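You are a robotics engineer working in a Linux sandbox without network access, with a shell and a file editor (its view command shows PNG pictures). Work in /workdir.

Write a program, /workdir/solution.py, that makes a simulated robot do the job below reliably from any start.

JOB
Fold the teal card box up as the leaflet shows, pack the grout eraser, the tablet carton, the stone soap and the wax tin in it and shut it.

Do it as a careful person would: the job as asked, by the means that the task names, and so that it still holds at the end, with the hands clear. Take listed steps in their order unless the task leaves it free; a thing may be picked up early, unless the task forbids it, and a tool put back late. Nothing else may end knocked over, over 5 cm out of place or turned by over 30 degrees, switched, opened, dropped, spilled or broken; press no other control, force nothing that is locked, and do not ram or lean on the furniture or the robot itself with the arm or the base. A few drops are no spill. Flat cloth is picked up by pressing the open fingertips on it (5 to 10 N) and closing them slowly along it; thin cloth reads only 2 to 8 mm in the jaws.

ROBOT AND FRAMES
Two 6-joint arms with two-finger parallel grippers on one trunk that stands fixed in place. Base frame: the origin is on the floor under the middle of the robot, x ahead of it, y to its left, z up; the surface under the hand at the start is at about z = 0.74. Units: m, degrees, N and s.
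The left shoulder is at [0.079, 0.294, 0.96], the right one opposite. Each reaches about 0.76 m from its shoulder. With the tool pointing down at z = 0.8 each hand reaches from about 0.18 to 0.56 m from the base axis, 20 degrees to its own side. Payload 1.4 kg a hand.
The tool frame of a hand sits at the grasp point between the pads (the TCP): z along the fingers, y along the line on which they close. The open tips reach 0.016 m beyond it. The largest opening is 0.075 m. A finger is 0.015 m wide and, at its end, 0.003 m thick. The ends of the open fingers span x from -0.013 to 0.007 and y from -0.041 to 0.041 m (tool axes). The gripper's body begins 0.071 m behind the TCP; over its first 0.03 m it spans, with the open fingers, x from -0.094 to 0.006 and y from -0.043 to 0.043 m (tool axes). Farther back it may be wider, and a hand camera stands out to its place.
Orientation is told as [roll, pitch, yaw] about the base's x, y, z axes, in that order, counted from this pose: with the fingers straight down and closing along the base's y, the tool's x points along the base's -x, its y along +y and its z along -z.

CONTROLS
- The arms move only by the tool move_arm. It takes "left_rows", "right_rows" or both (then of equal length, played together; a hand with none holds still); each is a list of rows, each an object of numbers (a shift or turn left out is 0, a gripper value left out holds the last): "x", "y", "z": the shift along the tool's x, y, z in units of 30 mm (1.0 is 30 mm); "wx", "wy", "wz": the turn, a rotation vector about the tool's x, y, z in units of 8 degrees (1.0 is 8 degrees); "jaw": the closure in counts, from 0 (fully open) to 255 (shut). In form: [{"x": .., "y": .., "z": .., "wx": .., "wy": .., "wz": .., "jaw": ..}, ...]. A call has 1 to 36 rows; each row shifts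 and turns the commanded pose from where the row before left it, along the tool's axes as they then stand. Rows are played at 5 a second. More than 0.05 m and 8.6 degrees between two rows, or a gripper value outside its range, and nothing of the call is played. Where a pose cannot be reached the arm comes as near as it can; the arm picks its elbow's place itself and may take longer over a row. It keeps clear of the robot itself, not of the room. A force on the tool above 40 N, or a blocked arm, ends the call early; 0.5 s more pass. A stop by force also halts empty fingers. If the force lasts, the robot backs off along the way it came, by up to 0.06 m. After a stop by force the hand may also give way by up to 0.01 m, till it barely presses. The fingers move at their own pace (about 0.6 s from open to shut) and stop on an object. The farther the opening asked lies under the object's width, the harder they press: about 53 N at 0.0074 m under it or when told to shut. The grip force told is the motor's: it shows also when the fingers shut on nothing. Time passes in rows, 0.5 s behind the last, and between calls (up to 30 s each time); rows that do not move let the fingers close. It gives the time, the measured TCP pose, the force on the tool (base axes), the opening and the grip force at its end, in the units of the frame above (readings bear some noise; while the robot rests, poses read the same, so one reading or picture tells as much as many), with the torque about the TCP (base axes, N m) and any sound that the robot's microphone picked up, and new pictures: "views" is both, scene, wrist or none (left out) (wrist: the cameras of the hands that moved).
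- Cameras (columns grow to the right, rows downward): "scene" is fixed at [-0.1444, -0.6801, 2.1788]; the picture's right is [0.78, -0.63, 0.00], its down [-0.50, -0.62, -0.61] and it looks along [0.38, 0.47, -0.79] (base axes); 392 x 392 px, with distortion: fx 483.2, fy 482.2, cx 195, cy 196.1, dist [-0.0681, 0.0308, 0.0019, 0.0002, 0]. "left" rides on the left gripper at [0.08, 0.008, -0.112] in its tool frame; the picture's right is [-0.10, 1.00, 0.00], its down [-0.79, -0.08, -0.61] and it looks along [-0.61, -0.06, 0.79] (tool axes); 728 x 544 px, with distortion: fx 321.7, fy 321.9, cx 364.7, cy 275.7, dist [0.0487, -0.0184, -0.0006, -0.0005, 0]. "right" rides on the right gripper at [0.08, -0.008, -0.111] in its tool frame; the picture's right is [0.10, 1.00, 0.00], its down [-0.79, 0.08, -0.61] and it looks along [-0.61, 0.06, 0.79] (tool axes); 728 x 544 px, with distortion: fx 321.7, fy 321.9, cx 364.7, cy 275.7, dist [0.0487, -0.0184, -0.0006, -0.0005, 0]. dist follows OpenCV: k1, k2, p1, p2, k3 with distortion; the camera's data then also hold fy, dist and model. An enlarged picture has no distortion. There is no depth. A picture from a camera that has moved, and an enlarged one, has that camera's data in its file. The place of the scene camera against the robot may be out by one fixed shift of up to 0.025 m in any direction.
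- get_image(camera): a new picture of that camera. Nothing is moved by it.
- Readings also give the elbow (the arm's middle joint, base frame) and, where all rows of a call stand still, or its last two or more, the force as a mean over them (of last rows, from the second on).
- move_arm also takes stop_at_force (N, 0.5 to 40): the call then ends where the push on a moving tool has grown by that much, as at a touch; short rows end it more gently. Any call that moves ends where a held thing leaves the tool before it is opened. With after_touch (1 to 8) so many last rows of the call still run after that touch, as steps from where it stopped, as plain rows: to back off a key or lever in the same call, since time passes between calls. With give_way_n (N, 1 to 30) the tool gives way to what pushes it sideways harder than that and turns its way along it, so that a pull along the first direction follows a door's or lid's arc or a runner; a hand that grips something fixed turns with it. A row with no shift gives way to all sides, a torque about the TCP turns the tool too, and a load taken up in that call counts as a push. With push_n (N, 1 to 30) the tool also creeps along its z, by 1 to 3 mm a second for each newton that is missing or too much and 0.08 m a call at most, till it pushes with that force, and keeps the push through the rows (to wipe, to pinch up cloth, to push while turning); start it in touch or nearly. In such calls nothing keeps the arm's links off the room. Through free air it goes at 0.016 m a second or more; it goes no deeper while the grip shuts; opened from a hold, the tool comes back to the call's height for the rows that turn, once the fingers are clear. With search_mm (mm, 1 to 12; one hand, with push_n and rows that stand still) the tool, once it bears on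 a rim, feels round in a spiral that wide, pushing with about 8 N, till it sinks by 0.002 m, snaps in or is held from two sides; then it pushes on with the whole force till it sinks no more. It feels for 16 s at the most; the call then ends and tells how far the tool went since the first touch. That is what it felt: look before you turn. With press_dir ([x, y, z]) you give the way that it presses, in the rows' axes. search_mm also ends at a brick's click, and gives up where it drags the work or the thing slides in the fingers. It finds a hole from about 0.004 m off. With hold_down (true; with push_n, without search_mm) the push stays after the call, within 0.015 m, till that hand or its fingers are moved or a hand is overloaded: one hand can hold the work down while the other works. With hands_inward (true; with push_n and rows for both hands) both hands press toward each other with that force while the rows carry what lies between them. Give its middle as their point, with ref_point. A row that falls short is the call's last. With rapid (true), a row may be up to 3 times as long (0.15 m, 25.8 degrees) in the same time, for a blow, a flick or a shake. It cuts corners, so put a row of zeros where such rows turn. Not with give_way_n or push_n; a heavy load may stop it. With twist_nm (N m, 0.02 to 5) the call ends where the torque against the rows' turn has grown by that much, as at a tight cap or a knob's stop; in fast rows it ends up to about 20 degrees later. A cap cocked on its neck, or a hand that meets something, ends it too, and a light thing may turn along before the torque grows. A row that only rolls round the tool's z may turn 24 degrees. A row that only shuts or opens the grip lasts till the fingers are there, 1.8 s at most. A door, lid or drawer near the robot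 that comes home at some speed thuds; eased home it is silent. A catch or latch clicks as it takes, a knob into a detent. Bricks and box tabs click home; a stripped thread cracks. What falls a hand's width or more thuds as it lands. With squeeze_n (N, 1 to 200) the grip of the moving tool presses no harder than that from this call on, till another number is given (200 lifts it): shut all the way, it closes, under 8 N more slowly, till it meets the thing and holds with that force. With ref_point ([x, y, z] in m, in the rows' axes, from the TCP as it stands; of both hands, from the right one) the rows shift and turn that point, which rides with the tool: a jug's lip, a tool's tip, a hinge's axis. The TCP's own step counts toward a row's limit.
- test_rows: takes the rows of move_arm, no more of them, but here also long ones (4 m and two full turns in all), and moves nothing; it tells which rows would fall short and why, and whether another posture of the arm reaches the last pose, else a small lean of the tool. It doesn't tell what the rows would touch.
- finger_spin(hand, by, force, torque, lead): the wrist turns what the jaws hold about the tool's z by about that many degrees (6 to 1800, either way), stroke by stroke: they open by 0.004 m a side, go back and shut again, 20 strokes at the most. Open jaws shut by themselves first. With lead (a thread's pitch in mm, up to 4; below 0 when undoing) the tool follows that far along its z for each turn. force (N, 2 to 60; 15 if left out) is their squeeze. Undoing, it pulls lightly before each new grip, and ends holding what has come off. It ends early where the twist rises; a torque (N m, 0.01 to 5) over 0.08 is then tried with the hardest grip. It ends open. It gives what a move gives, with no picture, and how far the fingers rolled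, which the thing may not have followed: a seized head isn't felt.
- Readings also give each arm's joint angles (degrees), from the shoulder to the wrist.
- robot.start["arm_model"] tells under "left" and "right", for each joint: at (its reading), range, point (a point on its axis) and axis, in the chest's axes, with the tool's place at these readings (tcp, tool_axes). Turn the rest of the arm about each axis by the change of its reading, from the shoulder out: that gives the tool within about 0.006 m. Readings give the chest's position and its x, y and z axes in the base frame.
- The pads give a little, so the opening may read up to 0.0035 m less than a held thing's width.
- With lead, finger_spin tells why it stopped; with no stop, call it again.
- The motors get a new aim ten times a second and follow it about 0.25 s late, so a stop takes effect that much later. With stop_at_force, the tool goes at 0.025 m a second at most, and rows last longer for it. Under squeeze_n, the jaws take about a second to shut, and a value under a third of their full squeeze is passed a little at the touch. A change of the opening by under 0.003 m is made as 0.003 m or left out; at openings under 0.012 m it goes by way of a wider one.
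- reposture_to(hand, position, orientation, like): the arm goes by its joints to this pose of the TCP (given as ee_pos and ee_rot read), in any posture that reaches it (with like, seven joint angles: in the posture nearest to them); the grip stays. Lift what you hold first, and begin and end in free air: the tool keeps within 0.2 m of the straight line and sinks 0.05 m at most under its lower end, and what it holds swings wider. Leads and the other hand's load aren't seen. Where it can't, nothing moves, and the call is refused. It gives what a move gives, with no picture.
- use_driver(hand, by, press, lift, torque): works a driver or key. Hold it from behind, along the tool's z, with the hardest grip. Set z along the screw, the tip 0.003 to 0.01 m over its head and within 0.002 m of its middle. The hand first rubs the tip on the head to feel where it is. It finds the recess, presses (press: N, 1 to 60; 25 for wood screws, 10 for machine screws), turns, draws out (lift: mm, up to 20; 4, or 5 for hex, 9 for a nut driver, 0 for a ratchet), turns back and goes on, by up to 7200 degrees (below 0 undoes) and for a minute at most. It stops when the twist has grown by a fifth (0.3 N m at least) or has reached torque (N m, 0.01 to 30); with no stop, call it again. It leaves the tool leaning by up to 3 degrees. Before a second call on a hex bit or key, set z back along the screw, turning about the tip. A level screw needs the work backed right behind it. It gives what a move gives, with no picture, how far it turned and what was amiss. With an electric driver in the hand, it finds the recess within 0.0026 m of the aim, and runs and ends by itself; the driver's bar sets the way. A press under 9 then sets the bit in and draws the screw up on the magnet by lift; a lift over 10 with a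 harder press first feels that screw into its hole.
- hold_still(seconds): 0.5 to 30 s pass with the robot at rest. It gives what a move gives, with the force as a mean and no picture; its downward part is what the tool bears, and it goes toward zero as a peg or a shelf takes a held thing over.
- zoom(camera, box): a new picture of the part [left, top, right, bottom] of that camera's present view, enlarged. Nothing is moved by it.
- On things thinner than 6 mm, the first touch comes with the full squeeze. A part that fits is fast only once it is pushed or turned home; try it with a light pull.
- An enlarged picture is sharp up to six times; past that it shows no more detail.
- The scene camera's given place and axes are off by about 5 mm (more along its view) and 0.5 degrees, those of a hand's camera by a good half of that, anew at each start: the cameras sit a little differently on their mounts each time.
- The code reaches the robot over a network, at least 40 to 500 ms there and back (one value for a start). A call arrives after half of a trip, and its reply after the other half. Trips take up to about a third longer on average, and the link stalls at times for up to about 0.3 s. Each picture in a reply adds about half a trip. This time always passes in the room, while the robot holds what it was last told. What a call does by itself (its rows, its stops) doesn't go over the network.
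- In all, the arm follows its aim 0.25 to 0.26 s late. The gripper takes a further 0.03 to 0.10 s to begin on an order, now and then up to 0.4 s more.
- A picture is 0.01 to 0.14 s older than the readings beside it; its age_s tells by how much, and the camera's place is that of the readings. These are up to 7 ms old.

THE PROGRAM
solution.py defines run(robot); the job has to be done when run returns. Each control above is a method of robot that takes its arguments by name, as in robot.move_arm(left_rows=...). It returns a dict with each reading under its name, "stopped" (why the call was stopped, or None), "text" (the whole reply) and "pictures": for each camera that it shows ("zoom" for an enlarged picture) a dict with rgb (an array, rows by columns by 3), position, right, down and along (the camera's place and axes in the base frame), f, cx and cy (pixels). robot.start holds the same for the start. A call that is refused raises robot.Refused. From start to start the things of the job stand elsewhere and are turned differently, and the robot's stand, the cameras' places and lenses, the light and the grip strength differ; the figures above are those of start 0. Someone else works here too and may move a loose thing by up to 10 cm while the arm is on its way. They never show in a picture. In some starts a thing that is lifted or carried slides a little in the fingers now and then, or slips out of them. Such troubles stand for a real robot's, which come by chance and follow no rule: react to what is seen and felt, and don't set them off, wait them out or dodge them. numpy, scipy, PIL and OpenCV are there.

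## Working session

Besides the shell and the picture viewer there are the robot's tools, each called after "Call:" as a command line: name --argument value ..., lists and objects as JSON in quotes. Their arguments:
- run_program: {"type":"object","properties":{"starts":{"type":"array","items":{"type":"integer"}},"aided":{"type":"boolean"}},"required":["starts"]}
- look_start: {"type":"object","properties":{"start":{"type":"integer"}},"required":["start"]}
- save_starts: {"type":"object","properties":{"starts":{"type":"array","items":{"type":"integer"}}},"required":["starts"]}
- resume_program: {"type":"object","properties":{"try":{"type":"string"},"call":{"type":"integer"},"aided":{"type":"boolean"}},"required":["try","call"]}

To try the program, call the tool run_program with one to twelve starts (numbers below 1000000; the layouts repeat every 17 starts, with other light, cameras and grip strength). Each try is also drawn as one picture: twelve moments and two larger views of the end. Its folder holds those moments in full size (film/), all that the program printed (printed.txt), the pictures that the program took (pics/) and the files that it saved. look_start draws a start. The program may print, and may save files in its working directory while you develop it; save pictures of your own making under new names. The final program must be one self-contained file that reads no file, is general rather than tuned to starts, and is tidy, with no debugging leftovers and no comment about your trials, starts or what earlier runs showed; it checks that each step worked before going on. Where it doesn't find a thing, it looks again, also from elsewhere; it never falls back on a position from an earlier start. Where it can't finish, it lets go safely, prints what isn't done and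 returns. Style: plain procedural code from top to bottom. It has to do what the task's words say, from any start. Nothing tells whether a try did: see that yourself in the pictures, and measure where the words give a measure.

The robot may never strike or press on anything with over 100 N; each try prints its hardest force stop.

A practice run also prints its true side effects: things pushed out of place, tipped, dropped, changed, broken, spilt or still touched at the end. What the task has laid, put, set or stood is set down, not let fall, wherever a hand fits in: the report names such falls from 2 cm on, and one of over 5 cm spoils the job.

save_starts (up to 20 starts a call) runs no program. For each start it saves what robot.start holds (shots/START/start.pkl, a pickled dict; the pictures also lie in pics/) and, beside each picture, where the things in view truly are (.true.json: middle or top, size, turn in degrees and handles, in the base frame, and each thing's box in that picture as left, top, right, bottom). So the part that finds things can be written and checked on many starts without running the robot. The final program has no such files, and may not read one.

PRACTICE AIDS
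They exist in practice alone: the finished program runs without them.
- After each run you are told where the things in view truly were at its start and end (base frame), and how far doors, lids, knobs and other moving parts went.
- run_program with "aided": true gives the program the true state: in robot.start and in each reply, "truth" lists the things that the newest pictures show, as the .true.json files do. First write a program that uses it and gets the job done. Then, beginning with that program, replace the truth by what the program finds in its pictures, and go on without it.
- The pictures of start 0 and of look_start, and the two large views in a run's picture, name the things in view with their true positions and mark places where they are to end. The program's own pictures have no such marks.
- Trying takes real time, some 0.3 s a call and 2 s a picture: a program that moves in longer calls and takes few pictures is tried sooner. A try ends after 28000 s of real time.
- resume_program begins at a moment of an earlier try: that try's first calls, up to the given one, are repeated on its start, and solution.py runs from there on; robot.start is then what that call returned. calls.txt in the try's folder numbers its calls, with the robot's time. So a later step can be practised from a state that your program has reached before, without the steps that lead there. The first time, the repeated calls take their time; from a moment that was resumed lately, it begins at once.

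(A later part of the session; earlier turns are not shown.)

View /workdir/dev/o.png

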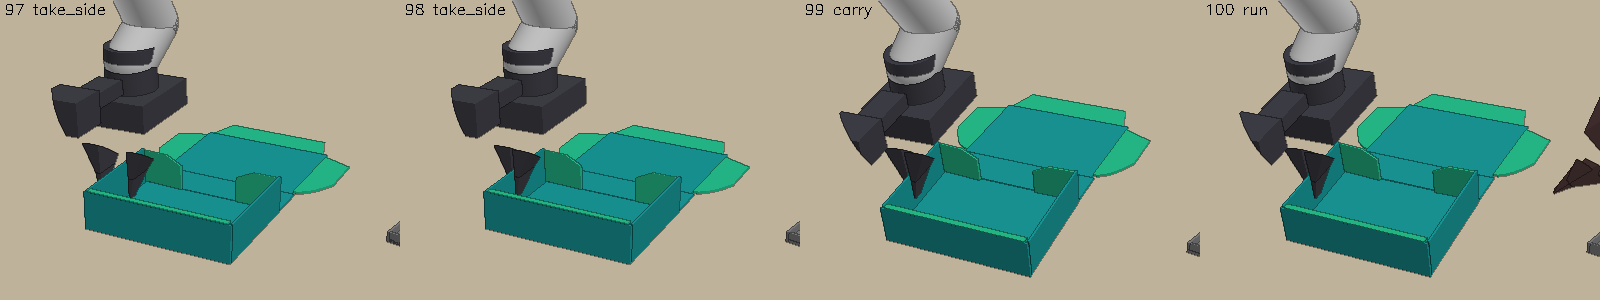

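```bash
cd /workdir; ls; ls src dev; wc -l src/*.py dev/*.py; cat src/a_core.py src/b_box.py
```

```text
__pycache__
dev
pics
runs
shots
solution.py
src
start0
dev:
cal1.py
cal2.py
cal3.py
cal4.py
devlib.py
dry.py
e1.py
e10.py
e11.py
e12.py
e13.py
e2.py
e3.py
e4.py
e5.py
e6.py
e7.py
e8.py
e9.py
f1.py
f2.py
f3.py
f4.py
f5.py
f6.py
f7.py
f8.py
fit0.py
fits.pkl
g1.py
g2.py
g3.py
geo.py
gs.py
h1.py
i1.py
i2.py
i3.py
i4.py
idk.py
j1.py
k1.py
k2.py
k3.py
kin.py
last.sh
lay.py
lay2.py
layouts.png
lib0.py
logs.sh
m.py
mk.sh
mont.py
o.png
o2.png
ortho.npy
ortho.py
reach.py
rect.py
rs.py
scenes.png
sim.py

src:
a_core.py
b_box.py
c_vision.py
d_moves.py
e_fold.py
   311 src/a_core.py
    96 src/b_box.py
    95 src/c_vision.py
   106 src/d_moves.py
   222 src/e_fold.py
    43 dev/cal1.py
    10 dev/cal2.py
    26 dev/cal3.py
    27 dev/cal4.py
   106 dev/devlib.py
    16 dev/dry.py
    28 dev/e1.py
    29 dev/e10.py
    22 dev/e11.py
    26 dev/e12.py
    20 dev/e13.py
    12 dev/e2.py
    18 dev/e3.py
    14 dev/e4.py
    17 dev/e5.py
    20 dev/e6.py
    21 dev/e7.py
    25 dev/e8.py
    31 dev/e9.py
     9 dev/f1.py
    20 dev/f2.py
    22 dev/f3.py
     8 dev/f4.py
    17 dev/f5.py
    18 dev/f6.py
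    17 dev/f7.py
    20 dev/f8.py
    56 dev/fit0.py
    34 dev/g1.py
    24 dev/g2.py
    15 dev/g3.py
    14 dev/geo.py
    19 dev/gs.py
     9 dev/h1.py
    13 dev/i1.py
     3 dev/i2.py
    16 dev/i3.py
    24 dev/i4.py
    12 dev/idk.py
    19 dev/j1.py
     7 dev/k1.py
     5 dev/k2.py
    11 dev/k3.py
    28 dev/kin.py
    19 dev/lay.py
    14 dev/lay2.py
   144 dev/lib0.py
    11 dev/m.py
    21 dev/mont.py
    24 dev/ortho.py
    15 dev/reach.py
    26 dev/rect.py
     7 dev/rs.py
   150 dev/sim.py
  2212 total
from types import SimpleNamespace

import cv2
import numpy as np
from scipy.ndimage import map_coordinates
from scipy.optimize import least_squares
from scipy.spatial.transform import Rotation

# Lengths are in mm, forces in N and angles in degrees; only joint angles are in radians.
HANDS = ("left", "right")
OTHER = {"left": "right", "right": "left"}
SIDE = {"left": 1, "right": -1}
X, Y, Z = np.eye(3)
TABLE = 740.0
TIP = np.array([-1.5, 0.0, 16.0])
STIFFNESS = np.array([75, 75, 80, 15, 11, 10]) * 1000.0
FRICTION_LAG = np.radians([0.15, 0.8, 0.7, 0.4, 0.4, 0.4])
FLEX = np.array([0, 0.9, 0.5, 7.5, 0, 0]) * 1e-6
BACKLASH = np.radians([0, 0, 0, 0.15, 0.25, 0.25])
USUAL_ERRORS = np.r_[np.zeros(13), -0.7, np.zeros(3)]
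ERROR_SPREAD = np.r_[0.5, 0.4, 0.5, 2, 1.5, 2.5, [0.22] * 3, [2.7] * 3, 0.3, 0.25, 10, 5, 2]

world = SimpleNamespace()


class Trouble(Exception):
    """A step that could not be brought off."""


# ---------------------------------------------------------------- geometry

def vec(*v):
    return np.array(v, float)


def unit(v):
    return np.asarray(v, float) / np.linalg.norm(v)


def turn(rotation_vector):
    return cv2.Rodrigues(np.radians(np.asarray(rotation_vector, float)))[0]


def turn_of(R):
    return np.degrees(Rotation.from_matrix(R).as_rotvec())


def pose(R=np.eye(3), p=(0, 0, 0)):
    T = np.eye(4)
    T[:3, :3], T[:3, 3] = R, p
    return T


def apply(T, points):
    return np.asarray(points, float) @ T[:3, :3].T + T[:3, 3]


def inverse(T):
    return pose(T[:3, :3].T, -T[:3, :3].T @ T[:3, 3])


def about(point, rotation_vector):
    R = turn(rotation_vector)
    return pose(R, point - R @ point)


def nudge(six):
    return pose(turn(six[:3]), six[3:])


def tool(z, x):
    """Tool axes with the fingers along z and the camera's side toward x."""
    z = unit(z)
    x = unit(np.asarray(x, float) - z * np.dot(z, x))
    return np.stack([x, np.cross(z, x), z], 1)


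def leaning(toward, angle, x):
    """Tool axes that lean from straight down toward a direction, with the camera's side toward x."""
    return tool(-Z * np.cos(np.radians(angle)) - unit(toward) * np.sin(np.radians(angle)), x)


def on_table(x, y, yaw):
    return pose(turn(yaw * Z), (x, y, TABLE))


def yaw_of(T):
    return np.degrees(np.arctan2(T[1, 0], T[0, 0]))


def heading(angle):
    return vec(np.cos(np.radians(angle)), np.sin(np.radians(angle)), 0)


# ---------------------------------------------------------------- arms

def make_arm(start, hand):
    model, used = start["arm_model"][hand], [0, 1, 3, 4, 5, 6]
    chest = pose(np.array(start["chest axes"]).T, np.array(start["chest position"]) * 1000)
    axes = np.array(model["axis"])[used] @ chest[:3, :3].T
    home = pose(Rotation.from_matrix(np.array(model["tool_axes"]).T).as_matrix(), np.array(model["tcp"]) * 1000)
    told = SimpleNamespace(zero=np.radians(model["at"])[used], limits=np.radians(model["range"])[used],
                           points=apply(chest, np.array(model["point"])[used] * 1000),
                           axes=axes / np.linalg.norm(axes, axis=1)[:, None], home=chest @ home)
    return SimpleNamespace(**vars(told), told=told, jaw=0.0)


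def set_errors(arm, errors):
    """Make the arm's true chain from the told one: joint offsets, the camera's seat, the base's tilt and shift."""
    told = arm.told
    base = pose(p=errors[14:]) @ about(told.points[0], (*errors[12:14], 0))
    arm.zero, arm.camera = told.zero - np.radians(errors[:6]), arm.seat @ nudge(errors[6:12])
    arm.points, arm.axes, arm.home = apply(base, told.points), told.axes @ base[:3, :3].T, base @ told.home


def chain(arm, q):
    """The tool's pose, and a point on each joint's axis with its direction."""
    R, t, points, axes = np.eye(3), np.zeros(3), np.empty((6, 3)), np.empty((6, 3))
    for i in range(6):
        points[i], axes[i] = R @ arm.points[i] + t, R @ arm.axes[i]
        R = R @ cv2.Rodrigues(arm.axes[i] * (q[i] - arm.zero[i]))[0]
        t = points[i] - R @ arm.points[i]
    return pose(R, t) @ arm.home, points, axes


def cross(a, b):
    return a[..., [1, 2, 0]] * b[..., [2, 0, 1]] - a[..., [2, 0, 1]] * b[..., [1, 2, 0]]


def solve_joints(arm, goal, q, rounds=40, margin=0.0):
    """Joint angles that bring the tool nearest to goal, and the miss that is left."""
    for _ in range(rounds):
        T, points, axes = chain(arm, q)
        miss = np.r_[goal[:3, 3] - T[:3, 3], 200 * cv2.Rodrigues(goal[:3, :3] @ T[:3, :3].T)[0].ravel()]
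        if abs(miss).max() < 0.02:
            break
        J = np.hstack([cross(axes, T[:3, 3] - points), 200 * axes]).T
        step = np.linalg.solve(J.T @ J + 10 * np.eye(6), J.T @ miss)
        q = np.clip(q + step * min(1, 0.4 / abs(step).max()), arm.limits[:, 0] + margin, arm.limits[:, 1] - margin)
    return q, np.linalg.norm(miss)


def sag(arm, q):
    """How far the links hang beyond the motors' readings under their own weight."""
    T, points, axes = chain(arm, q)
    torque = np.zeros(6)
    for mass, centre, last in ((0.9, points[1:3].mean(0), 1), (1.2, points[2:4].mean(0), 2),
                               (0.4, points[4], 3), (0.7, apply(T, (-40, 0, -130)), 5)):
        torque[:last + 1] += (cross(axes, centre - points) @ (-9.81 * mass * Z))[:last + 1]
    return FLEX * torque + BACKLASH * np.tanh(torque / 100)


def read_pose(hand):
    R = Rotation.from_euler("xyz", world.reply[hand + "_ee_rot"], degrees=True).as_matrix() @ np.diag([-1, 1, -1])
    return pose(R, np.array(world.reply[hand + "_ee_pos"]) * 1000)


def read_joints(hand):
    rough = np.radians(world.reply[hand + "_joint angles"])[[0, 1, 3, 4, 5, 6]]
    return solve_joints(world.arms[hand].told, read_pose(hand), rough, 3)[0]


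def true_joints(hand):
    arm, q = world.arms[hand], read_joints(hand)
    return q + sag(arm, q)


def tool_pose(hand):
    return chain(world.arms[hand], true_joints(hand))[0]


def rebase(hand):
    """Take up planning from where the arm now rests."""
    arm = world.arms[hand]
    arm.command, arm.q, arm.trim = read_pose(hand), true_joints(hand), np.zeros(6)
    arm.push, arm.lag = np.zeros(6), np.zeros(6)


def begin(robot):
    world.robot, world.reply = robot, robot.start
    world.folds, world.obstacles = dict.fromkeys(PANELS, 0.0), np.zeros((0, 3))
    world.arms = {hand: make_arm(robot.start, hand) for hand in HANDS}
    for hand, arm in world.arms.items():
        arm.seat = inverse(read_pose(hand)) @ camera_pose(robot.start["pictures"][hand])
        set_errors(arm, USUAL_ERRORS)
        rebase(hand)


# ---------------------------------------------------------------- motion

def way(p, R, force=(0, 0, 0), at=TIP, jaw=None, step=20, rows=1, moment=(0, 0, 0)):
    """A waypoint in the box's frame: the tool's point `at` goes to p and pushes there with `force`."""
    return SimpleNamespace(p=np.asarray(p, float), R=R, force=np.asarray(force, float), at=np.asarray(at, float),
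                           jaw=jaw, step=step, rows=rows, moment=np.asarray(moment, float))


def placed(frame, ways):
    """Waypoints given in another frame."""
    R = frame[:3, :3]
    return [way(apply(frame, w.p), R @ w.R, R @ w.force, w.at, w.jaw, w.step, w.rows, R @ w.moment) for w in ways]


def trace(hand, ways, q, push, box):
    """Joint angles, joint loads and jaw orders, row by row, for straight runs through the waypoints."""
    arm, out, worst = world.arms[hand], [], 0.0
    for w in ways:
        T = chain(arm, q)[0]
        p0, p1, spin = apply(T, w.at), apply(box, w.p), turn_of(box[:3, :3] @ w.R @ T[:3, :3].T)
        n = int(np.ceil(max(w.rows, np.linalg.norm(p1 - p0) / w.step, np.linalg.norm(spin) / 7)))
        before = push
        for s in np.arange(1, n + 1) / n:
            R, p = turn(spin * s) @ T[:3, :3], p0 + (p1 - p0) * s
            q, miss = solve_joints(arm, pose(R, p - R @ w.at), q)
            _, points, axes = chain(arm, q)
            load = cross(axes, p - points) @ box[:3, :3] @ w.force + axes @ box[:3, :3] @ w.moment
            push, worst = before * (1 - s) + load * s, max(worst, miss)
            out.append((q, push, w.jaw))
    return out, worst


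def commands(hand, samples, reach, swing):
    """Rows that lead the soft joints through the samples, ahead by their friction and load."""
    arm, rows = world.arms[hand], []
    for q, push, jaw in samples:
        arm.lag = np.clip(arm.lag + (q - arm.q) / np.radians(0.15), -1, 1)
        arm.trim = arm.trim * np.exp(-abs(q - arm.q) / np.radians(4))
        arm.q, arm.push = q, push
        aim = q - sag(arm, q) + push / STIFFNESS + arm.lag * FRICTION_LAG + arm.trim
        goal = chain(arm.told, np.clip(aim, *arm.limits.T))[0]
        change = inverse(arm.command) @ goal
        shift, spin = change[:3, 3], turn_of(change[:3, :3])
        n = int(np.ceil(max(1, np.linalg.norm(shift) / reach, np.linalg.norm(spin) / swing)))
        group = []
        for i in range(n):
            values = np.r_[turn(-spin * i / n) @ shift / n / 30, spin / n / 8]
            group.append(dict(zip(("x", "y", "z", "wx", "wy", "wz"), map(float, values))))
        if jaw is not None:
            arm.jaw = group[0]["jaw"] = float(np.clip(255 * (1 - jaw / 75), 0, 255))
        rows.append(group)
        arm.command = goal
    return rows


def play(samples, **options):
    """Play the hands' samples together; returns why they were stopped, if they were."""
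    limits = (140, 24) if options.get("rapid") else (48, 8.3)
    groups = {hand: commands(hand, s, *limits) for hand, s in samples.items()}
    rows = {hand: [] for hand in groups}
    for i in range(max(map(len, groups.values()))):
        for hand in groups:
            rows[hand] += groups[hand][i] if i < len(groups[hand]) else []
        longest = max(map(len, rows.values()))
        for hand in groups:
            rows[hand] += [{"x": 0.0}] * (longest - len(rows[hand]))
    for i in range(0, longest, 36):
        world.reply = world.robot.move_arm(**{hand + "_rows": r[i:i + 36] for hand, r in rows.items()}, **options)
        if "out of reach" in world.reply["text"]:
            world.reply["stopped"] = "out of reach"
        if world.reply["stopped"]:
            for hand in HANDS:
                rebase(hand)
            break
    return world.reply["stopped"]


def move(hand, ways, **options):
    arm = world.arms[hand]
    samples, miss = trace(hand, ways, arm.q, arm.push, world.box)
    if miss > 8:
        raise Trouble(f"the {hand} hand can't reach")
    stopped = play({hand: samples}, **options)
    if stopped:
        raise Trouble(stopped)


def wait(seconds):
    world.reply = world.robot.hold_still(seconds=seconds)


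def settle(hand, within=1.2, at=TIP):
    """Work off what friction has left of the last move; only in free air."""
    arm = world.arms[hand]
    for _ in range(4):
        q = true_joints(hand)
        if np.linalg.norm(apply(chain(arm, q)[0], at) - apply(chain(arm, arm.q)[0], at)) < within:
            return
        short = arm.q - q
        matters = abs(short) > np.radians([0.05, 0.08, 0.08, 0.15, 0.15, 0.3])
        onward = matters & (short * arm.lag > 0)
        arm.trim = np.where(onward, arm.trim + 0.6 * short, np.where(matters, 0, arm.trim))
        arm.lag = np.where(matters & ~onward, np.sign(short), arm.lag)
        play({hand: [(arm.q, arm.push, None)] * 2})


def joint_run(start, goal, pace=14):
    """A straight run in joint space, row by row."""
    n = int(np.ceil(max(1, (np.degrees(abs(goal - start)) * (1.6, 1.6, 1.3, 1, 1, 0.7)).max() / pace)))
    return np.linspace(start, goal, n + 1)[1:]


def in_box(hand, at=TIP):
    """Where a point of the tool is, and the tool's axes, in the box's frame."""
    T = inverse(world.box) @ tool_pose(hand)
    return apply(T, at), T[:3, :3]


def finger(sign, opening=75.0):
    """The inner edge of one fingertip, in the tool's frame."""
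    return TIP + sign * opening / 2 * Y


# ---------------------------------------------------------------- the box

CARD = 2.8


def mirrored(half):
    return half + [(-x, y) for x, y in half[::-1]]


def make_panels():
    """Each panel of the flat blank: its parent, a point on its crease, the crease's direction and its outline."""
    panels = {
        "floor": (None, None, None, mirrored([(86.5, -66.5), (86.5, 66.5)])),
        "front": ("floor", (0, -66.5), -X, mirrored([(88.3, -111.8), (88.3, -66.5)])),
        "top": ("front", (0, -111.8), -X, mirrored([(83.7, -118.4), (84, -111.8)])),
        "inner": ("top", (0, -118.4), -X, mirrored([(29.3, -161.6), (32.5, -164.6), (62.7, -164.6), (66, -161.6),
                                                    (80.7, -161.6), (83.7, -118.4)])),
        "back": ("floor", (0, 66.5), X, mirrored([(86.5, 66.5), (86.5, 112)])),
        "lid": ("back", (0, 112), X, mirrored([(82.7, 112), (82.7, 234.5)])),
        "flap": ("lid", (0, 234.5), X, mirrored([(77, 234.5), (65.2, 270.8)])),
    }
    for s, mark in ((1, "+"), (-1, "-")):
        for name, parent, point, axis, outline in (
                ("side", "floor", (86.5, 0), -s * Y, [(86.5, -63.3), (131.4, -63.3), (131.4, 63.3), (86.5, 63.3)]),
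                ("front ear", "side" + mark, (110, -63.3), -X,
                 [(90, -121.8), (119.5, -121.8), (129.6, -101.3), (129.6, -63.3), (90, -63.3)]),
                ("back ear", "side" + mark, (110, 63.3), X,
                 [(90, 63.3), (129.5, 63.3), (129.5, 95.2), (119.5, 115.3), (90, 115.3)]),
                ("wing", "lid", (82.2, 185), -s * Y, [(82.7, 118), (89.5, 119.8), (97, 125), (103.7, 132.2), (111.5, 144),
                                                    (118.7, 158.4), (118.7, 213), (82.7, 227.8)])):
            panels[name + mark] = (parent, (s * point[0], point[1]), axis, [(s * x, y) for x, y in outline][::s])
    return {name: SimpleNamespace(parent=parent, point=point and vec(*point, CARD / 2), axis=axis,
                                  outline=np.array(outline, float))
            for name, (parent, point, axis, outline) in panels.items()}


PANELS = make_panels()
SLOTS = [np.array([(s * 29.3, -62.4), (s * 29.3, -57.5), (s * 66.1, -57.5), (s * 66.1, -62.4)][::s]) for s in (1, -1)]


def panel_poses(folds):
    poses = {"floor": np.eye(4)}
    for name, panel in PANELS.items():
        if panel.parent:
            poses[name] = poses[panel.parent] @ about(panel.point, panel.axis * folds.get(name, 0))
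    return poses


def crease_frame(name, folds=None):
    """The middle of a crease, with x across it as if its panel lay flat and z toward the inside of the box."""
    panel = PANELS[name]
    axes = np.stack([cross(Z, panel.axis), -panel.axis, Z], 1)
    return panel_poses(world.folds if folds is None else folds)[panel.parent] @ pose(axes, panel.point)


def along(angle):
    """The direction of a panel folded by this angle, in its crease's frame."""
    return vec(np.cos(np.radians(angle)), 0, np.sin(np.radians(angle)))


def box_points(folds):
    """Points round the edges of all panels, in the box's frame."""
    poses = panel_poses(folds)
    rims = {name: rim(panel.outline, 20)[0] for name, panel in PANELS.items()}
    return np.vstack([apply(poses[name], np.c_[points, np.full(len(points), CARD)]) for name, points in rims.items()])


def within(outline, points):
    """Which of the points lie within the outline."""
    a, b = outline[:, None], np.roll(outline, -1, 0)[:, None]
    x, y = points[..., 0].ravel(), points[..., 1].ravel()
    straddles = (a[..., 1] > y) != (b[..., 1] > y)
    beyond = x < a[..., 0] + (y - a[..., 1]) * (b[..., 0] - a[..., 0]) / (b[..., 1] - a[..., 1] + 1e-9)
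    return ((straddles & beyond).sum(0) % 2 == 1).reshape(points.shape[:-1])


def rim(outline, spacing):
    """Points along an anticlockwise outline, with the outward direction at each."""
    points, outward = [], []
    for a, b in zip(outline, np.roll(outline, -1, 0)):
        length = np.linalg.norm(b - a)
        along = (b - a) / length
        for s in np.arange(2.5, length - 2, spacing):
            points.append(a + along * s)
            outward.append((along[1], -along[0]))
    return np.array(points), np.array(outward)


def blank_rim():
    parts = [rim(outline, 3) for outline in [panel.outline for panel in PANELS.values()] + SLOTS]
    points, outward = map(np.vstack, zip(*parts))
    free = ~np.any([within(panel.outline, points + 4.5 * outward) for panel in PANELS.values()], 0)
    free[-len(parts[-1][0]) * 2:] = True
    return np.c_[points[free], np.full(free.sum(), CARD)], np.c_[outward[free], np.zeros(free.sum())]
```

```bash
cd /workdir; cat src/d_moves.py src/e_fold.py
```

```text
# ---------------------------------------------------------------- getting about

HULL = np.array([(x, y, z) for z, xs, ys in ((16, (0,), (-40, 0, 40)), (-20, (-38, 4), (-45, 0, 45)),
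                                             (-60, (-95, -45, 6), (-55, 0, 55)), (-105, (55, 105), (-24, 24)),
                                             (-150, (-75, -15), (-30, 30))) for x in xs for y in ys], float)
ELBOW = np.radians([20, 155])


def joints_for(hand, w, box=None, q=None, margin=2):
    """Joint angles for a waypoint, or None if it is not within easy reach."""
    arm, box = world.arms[hand], world.box if box is None else box
    R = box[:3, :3] @ w.R
    q, miss = solve_joints(arm, pose(R, apply(box, w.p) - R @ w.at), arm.zero if q is None else q, 60, np.radians(margin))
    return q if miss < 1 and ELBOW[0] < q[2] < ELBOW[1] else None


def reachable(hand, ways, box=None, margin=4):
    q = None
    for w in ways:
        q = joints_for(hand, w, box, q, margin)
        if q is None:
            return False
    return True


def headroom(hand, qs):
    """How far the hand stays above the table and all that is on it, at each of these joint angles."""
    hull = np.array([apply(chain(world.arms[hand], q)[0], HULL) for q in qs])
    things = np.vstack([apply(world.box, box_points(world.folds)), world.obstacles])
    near = np.linalg.norm(hull[:, :, None, :2] - things[:, :2], axis=-1) < 30
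    return (hull[..., 2] - np.where(near, things[:, 2], TABLE).max(-1)).min(-1)


def raised(hand, q, by):
    arm = world.arms[hand]
    return solve_joints(arm, pose(p=by * Z) @ chain(arm, q)[0], q, margin=0.03)[0]


def route(hand, goal):
    """Samples of a run to these joint angles that passes over everything."""
    start, best = world.arms[hand].q, None
    for height in (0, 40, 80, 140, 200):
        stops = [start, raised(hand, start, height), raised(hand, goal, height), goal] if height else [start, goal]
        room = headroom(hand, np.vstack([np.linspace(a, b, 10) for a, b in zip(stops, stops[1:])]))
        crossing = room[10:20] if height else room
        if best is None or crossing.min() > best[0]:
            best = crossing.min(), stops
        if best[0] > 15:
            break
    return best[1]


def travel(goals, jaw=None, **options):
    """Bring hands through free air to the given joint angles."""
    samples = {}
    for hand, goal in goals.items():
        stops = route(hand, goal)
        samples[hand] = [(q, np.zeros(6), jaw) for a, b in zip(stops, stops[1:]) for q in joint_run(a, b)]
        samples[hand].append(samples[hand][-1])
    stopped = play(samples, rapid=True, **options)
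    if stopped:
        raise Trouble(stopped)


def approach(hand, w):
    goal = joints_for(hand, w)
    if goal is None:
        raise Trouble(f"the {hand} hand can't reach")
    travel({hand: goal}, w.jaw)


def parking(hand):
    arm = world.arms[hand]
    return solve_joints(arm, pose(tool(-Z, -X), (300, SIDE[hand] * 430, 980)), arm.zero)[0]


def park(*hands):
    goals = {hand: parking(hand) for hand in hands if abs(world.arms[hand].q - parking(hand)).max() > 0.1}
    if goals:
        travel(goals)


def aimed(hand, at=TIP):
    """Where a point of the tool was last sent, and the tool's axes, in the box's frame."""
    arm = world.arms[hand]
    T = inverse(world.box) @ chain(arm, arm.q)[0]
    return apply(T, at), T[:3, :3]


def shoulderward(hand, frame=np.eye(4)):
    """The level direction to the hand's shoulder from a frame's origin, in that frame."""
    T = world.box @ frame
    return T[:3, :3].T @ unit((world.arms[hand].points[0] - T[:3, 3]) * (1, 1, 0))


def hold_floor(hand, spot, R, press=14):
    """Pin the box's floor to the table with the shut fingertips."""
    approach(hand, way((*spot, 85), R, jaw=0))
    move(hand, [way((*spot, 10), R), way((*spot, CARD), R, -press * Z, rows=3)])


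def lift_off(hand, height=85):
    p, R = aimed(hand)
    move(hand, [way(p, R, rows=2), way((*p[:2], height), R, step=35)])


# ---------------------------------------------------------------- shifting the box

SIDES_PLACE = (335, 340, -82)
EARS_PLACE = (415, 290, 0)
LIFTING_PLACE = (385, 225, -12)
FRONT_PLACE = (320, 165, -22)
WINGS_PLACE = (345, 170, -85)
PACKING_PLACE = (315, 140, -28)


def drag(spot, places, press, pull):
    """Set the left fingertips down on a spot in the box's frame and lead them through these changes of that frame."""
    home = shoulderward("left", pose(p=spot))
    R, ways, last = leaning(home, 8, home), [], spot
    for T in places:
        force = pull * unit(apply(T, spot) - last) - press * Z
        last = apply(T, spot)
        ways.append(way(last, T[:3, :3] @ R, force, step=16))
    approach("left", way(spot + 45 * Z, R, jaw=0))
    move("left", [way(spot + 6 * Z, R), way(spot, R, -press * Z, rows=2)] + ways
         + [way(last, ways[-1].R, rows=2), way(last + 45 * Z, ways[-1].R)])


def slide_blank(goal):
    """Drag the flat blank by its floor and shove it round by a front ear till it lies at the goal."""
    pivot = vec(0, 140, 0)
    for _ in range(12):
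        swing = np.clip(goal[2] - yaw_of(world.box), -45, 45)
        swing *= abs(swing) > 8
        place = on_table(*goal[:2], yaw_of(world.box) + swing) @ about(pivot, -swing * Z)
        shift = (inverse(world.box) @ place)[:3, 3] * (1, 1, 0)
        if np.linalg.norm(shift) > (35 if swing else 20):
            spot = shoulderward("left") * (45, 30, 0) + CARD * Z
            drag(spot, [pose(p=shift + 14 * unit(shift))], 10, 5)
        elif swing:
            angles = np.linspace(0, swing * 1.15 + 4 * np.sign(swing), 7)[1:]
            drag(vec(-np.sign(swing) * 139, -85, 0), [about(pivot, a * Z) for a in angles], 3, 2)
        else:
            return
        survey()
    raise Trouble("the blank won't slide into place")


def take_side(hand, name, y, pitch=0):
    """Grip a standing side from above, to carry the box by it."""
    frame, angle = crease_frame(name), world.folds[name]
    side = np.sign(frame[:3, 1] @ -Y)
    R, foot = astride(angle, side, pitch), -side * y * Y
    approach(hand, placed(frame, [way(foot + along(angle) * 75, R, jaw=36)])[0])
    move(hand, placed(frame, [way(foot + along(angle) * 14, R, step=15), way(foot + along(angle) * 14, R, jaw=0, rows=3)]))
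    world.grasp = aimed(hand)


def carry(hand, place=None, tilt=np.eye(4), press=0):
    """Slide the gripped box to a place, or tilt it."""
    p, R = world.grasp
    if place is not None:
        world.box = on_table(*place)
    move(hand, placed(tilt, [way(p, R, -press * Z, step=16, rows=3)]))


def let_go(hand, opening=36):
    p, R = aimed(hand)
    move(hand, [way(p, R, jaw=opening, rows=3), way(p - 65 * R[:, 2], R, step=25)])


# ---------------------------------------------------------------- folding

def astride(angle, side, pitch=0):
    """Tool axes in a crease's frame for fingers on both faces of a panel at this angle, the camera to one side."""
    return tool(-along(angle) * np.cos(np.radians(pitch)) - side * Y * np.sin(np.radians(pitch)), side * Y)


def pry(hand, name, length, roll=40, press=22, back=22, squeeze=12, pace=5):
    """Start a flat panel: one fingertip pins the card behind the crease while the other lifts the panel's edge."""
    frame = crease_frame(name)
    side = np.sign(shoulderward(hand, frame)[1])
    outer, opening = np.sign(astride(90, side)[0, 1]), min(length + back + 8, 75)
    edge, R = vec(length + 5, 0, -CARD / 2), astride(87.5, side)
    middle = edge + (-opening / 2, 0, CARD / 2)
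    approach(hand, placed(frame, [way(middle + 35 * Z, R, jaw=opening)])[0])
    move(hand, placed(frame, [way(middle + 6 * Z, R)]))
    settle(hand)
    move(hand, placed(frame, [way(middle, R, -press * 0.7 * Z, rows=3), way(middle, R, -press * 0.7 * Z, jaw=0, rows=2)]),
         squeeze_n=squeeze)
    width = world.reply[hand + "_opening"] * 1000
    pinned = vec(length - width - 1.5, 0, CARD / 2)
    move(hand, placed(frame, [way(pinned, astride(90 + angle, side), -press * Z, finger(-outer, width))
                              for angle in np.arange(roll, -2, -pace)[::-1]]))
    move(hand, placed(frame, [way(pinned, astride(90 + roll, side), -6 * Z, finger(-outer), jaw=75, rows=2),
                              way(pinned + 45 * Z, astride(100, side), at=finger(-outer))]), squeeze_n=200)


def roll_ways(start, end, side, pitch, depth, bend=200):
    angles = np.linspace(start, end, int(abs(end - start) / 6.5) + 2)[1:]
    return [way(along(a) * depth, astride(a, side, pitch), -4 * Z, moment=-bend * Y) for a in angles]


def fold_side(hand, name, pitch=15, top=133, dwell=16):
    """Take a started side between the fingers and bend it well past upright, as card springs back."""
    frame = crease_frame(name)
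    side, angle, depth = np.sign(shoulderward(hand, frame)[1]), max(world.folds[name], 40), 21
    R, outer = astride(angle, side, pitch), np.sign(astride(90, side)[0, 1])
    if world.folds[name] < 36:
        ways = [way((62, 0, 40), R, at=finger(outer, 34), jaw=34), way((58, 0, 3), R, at=finger(outer, 34)),
                way((30, 0, 3), R, at=finger(outer, 34), step=10),
                way(along(angle) * depth, R, jaw=10, rows=3)]
    else:
        ways = [way(along(angle) * 75, R, jaw=36), way(along(angle) * depth, R, step=12)]
    ways = placed(frame, ways + [way(along(angle) * depth, R, jaw=0, rows=2)] + roll_ways(angle, top, side, pitch, depth))
    approach(hand, ways[0])
    move(hand, ways[1:])
    wait(dwell)
    R = astride(85, side, pitch)
    move(hand, placed(frame, roll_ways(top, 85, side, pitch, depth, 0) + [way(along(85) * depth, R, jaw=30, rows=2),
                                                                        way(along(85) * 80, R)]))


def pinch_flat(hand, frame, R, edge, arc, gap, squeeze, dwell):
    """One finger sweeps a panel round its crease, the other comes behind the panel it hangs on, and they close."""
    inner, (x, y, _) = np.sign(R[2, 1]), arc[-1]
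    ways = [way(p, R, at=edge + inner * gap / 2 * Y, jaw=gap, step=13) for p in arc]
    move(hand, placed(frame, ways))
    move(hand, placed(frame, [way((x, y, CARD / 2), R, at=edge, jaw=0, rows=3), way((x, y, CARD / 2), R, at=edge, rows=2)]),
         squeeze_n=squeeze)
    wait(dwell)
    thickness = world.reply[hand + "_opening"] * 1000
    clear = vec(x, y, gap / 2 - 3)
    move(hand, placed(frame, [way(clear, R, at=edge, jaw=gap, rows=2), way(clear - 70 * R[:, 2], R, at=edge, step=25)]),
         squeeze_n=200)
    return thickness


def fold_ear(hand, name, pitch=25, gap=34):
    frame = crease_frame(name, {"side" + name[-1]: 84})
    up = np.sign(frame[2, 1]) * Y
    R, edge, top = tool(-up + np.tan(np.radians(pitch)) * X, -X), vec(4, 0, -16), 18 * up
    arc = [top + (x, 0, z) for x, z in ((26, -28), (26, 0), (20, 22), (2, 31), (-42, 31))]
    approach(hand, placed(frame, [way(arc[0] + 50 * up, R, at=edge + np.sign(R[2, 1]) * gap / 2 * Y, jaw=gap)])[0])
    return pinch_flat(hand, frame, R, edge, arc, gap, 20, 2)


def chain_way(y, z, lean, opening, force=(0, 0), **more):
    """The right hand's inner fingertip at a point of the front wall's path."""
    R = leaning(-Y, lean, -X)
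    return way((10, y, z), R, (0, *force), finger(np.sign(R[1, 1]), opening), opening, **more)


def start_front():
    """The left hand tips the box up so that the right can get a finger under the front and bend it up."""
    take_side("left", "side-", 15, -15)
    tilt = about(vec(0, 115, 0), -11 * X)
    carry("left", tilt=tilt)
    carry("left", LIFTING_PLACE, tilt)
    approach("right", chain_way(-185, 45, 48, 0))
    move("right", [chain_way(-168, 22, 48, 0), chain_way(-138, 18, 48, 0)])
    carry("left", press=12)
    move("right", [chain_way(-130, 45, 42, 0, (1.5, 2)), chain_way(-108, 70, 38, 0, (2.5, 2)),
                   chain_way(-78, 76, 34, 0, (4, 0))])
    wait(2)
    move("right", [chain_way(-125, 52, 40, 0), chain_way(-175, 60, 40, 0), chain_way(-185, 120, 30, 0, step=30)])
    park("right")


def lock_front():
    """Push the front over the ears, press its inner wall down and pinch it till the tabs click."""
    hold_floor("left", (0, 28), leaning(Y, 38, -X))
    approach("right", chain_way(-165, 75, 32, 0))
    move("right", [chain_way(-140, 42, 32, 0), chain_way(-112, 70, 32, 0, (2.5, 2)), chain_way(-75, 88, 30, 0, (3.5, 0))])
    move("right", [chain_way(-40, 80, 26, 20, (3, -2.5)), chain_way(-28, 62, 22, 50, (1, -5)),
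                   chain_way(-27, 48, 20, 50, (0, -7))])
    move("right", [chain_way(-32, 32, 15, 40, (0, -8), rows=2), chain_way(-43, 22, 8, 27, (0, -6), rows=2),
                   chain_way(-53, 17, 0, 16, (0, -4), rows=2), chain_way(-63, 17, 0, 0, (0, -4), rows=3)])
    let_go("right")
    park("right")
    lift_off("left")


def side_holder(hand):
    """Pin the floor, leaning out to the hand's own side and away from the lid."""
    out = -SIDE[hand] * X
    hold_floor(hand, 5 * out[:2] + (0, 0), leaning(out - 0.5 * Y, 35, out - 0.5 * Y), 16)


def wing_way(name, back, radius, below, rows=1):
    """The shut fingers under a wing, as the back wall rises."""
    frame, out = crease_frame(name, {"back": back}), (1 if name[-1] == "+" else -1) * X
    R = turn(back * X) @ tool(turn(-back * X) @ -unit(out * 1.1 + Z), -Y)
    up = np.sign(crease_frame(name, {"back": 90})[2, 1])
    return way(apply(frame, (radius, -20 * up, -below)), R, rows=rows)


def fold_wing(hand, name, start, gap=32):
    """Raise the back wall by a wing, then sweep the wing in and pinch it flat."""
    move(hand, [wing_way(name, back, 18, np.interp(back, (12, 80), (28, 8))) for back in np.linspace(start, 82, 6)[1:]])
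    frame = crease_frame(name, {"back": 88, "lid": 10})
    up = np.sign(frame[2, 1]) * Y
    R = tool(-up - 1.2 * X, X)
    arc = [-20 * up + (x, 0, z) for x, z in ((27, -8), (27, 8), (20, 24), (4, 29), (-32, 29))]
    return pinch_flat(hand, frame, R, vec(-7, 0, 16), arc, gap, 30, 6)


def fold_flap(hand="left"):
    frame = crease_frame("flap")
    side = np.sign(shoulderward(hand, frame)[1])
    R = astride(0, side, 10)
    approach(hand, placed(frame, [way(75 * X, R, jaw=50)])[0])
    move(hand, placed(frame, [way(16 * X, R, step=15), way(16 * X, R, jaw=0, rows=3)]))
    low = crease_frame("flap", world.folds | {"back": world.folds["back"] - 6, "lid": world.folds["lid"] - 6})
    move(hand, placed(low, [way(along(a) * 16, astride(a, side, 10), moment=-3 * a * Y) for a in np.linspace(10, 125, 12)]))
    wait(8)
    R = astride(68, side, 10)
    move(hand, placed(frame, [way(along(a) * 16, astride(a, side, 10)) for a in (110, 90, 68)]
                      + [way(along(68) * 16, R, jaw=40, rows=2), way(along(68) * 75, R, step=25)]))


def pinch_flap(hand="left", gap=28):
    frame = crease_frame("flap")
    R = astride(12, np.sign(shoulderward(hand, frame)[1]), 10)
    arc = [vec(x, 0, z) for x, z in ((40, 22), (10, 24), (-26, 26))]
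    approach(hand, placed(frame, [way((70, 0, 22), R, at=finger(np.sign(R[2, 1]), gap), jaw=gap)])[0])
    return pinch_flat(hand, frame, R, TIP, arc, gap, 30, 6)
```

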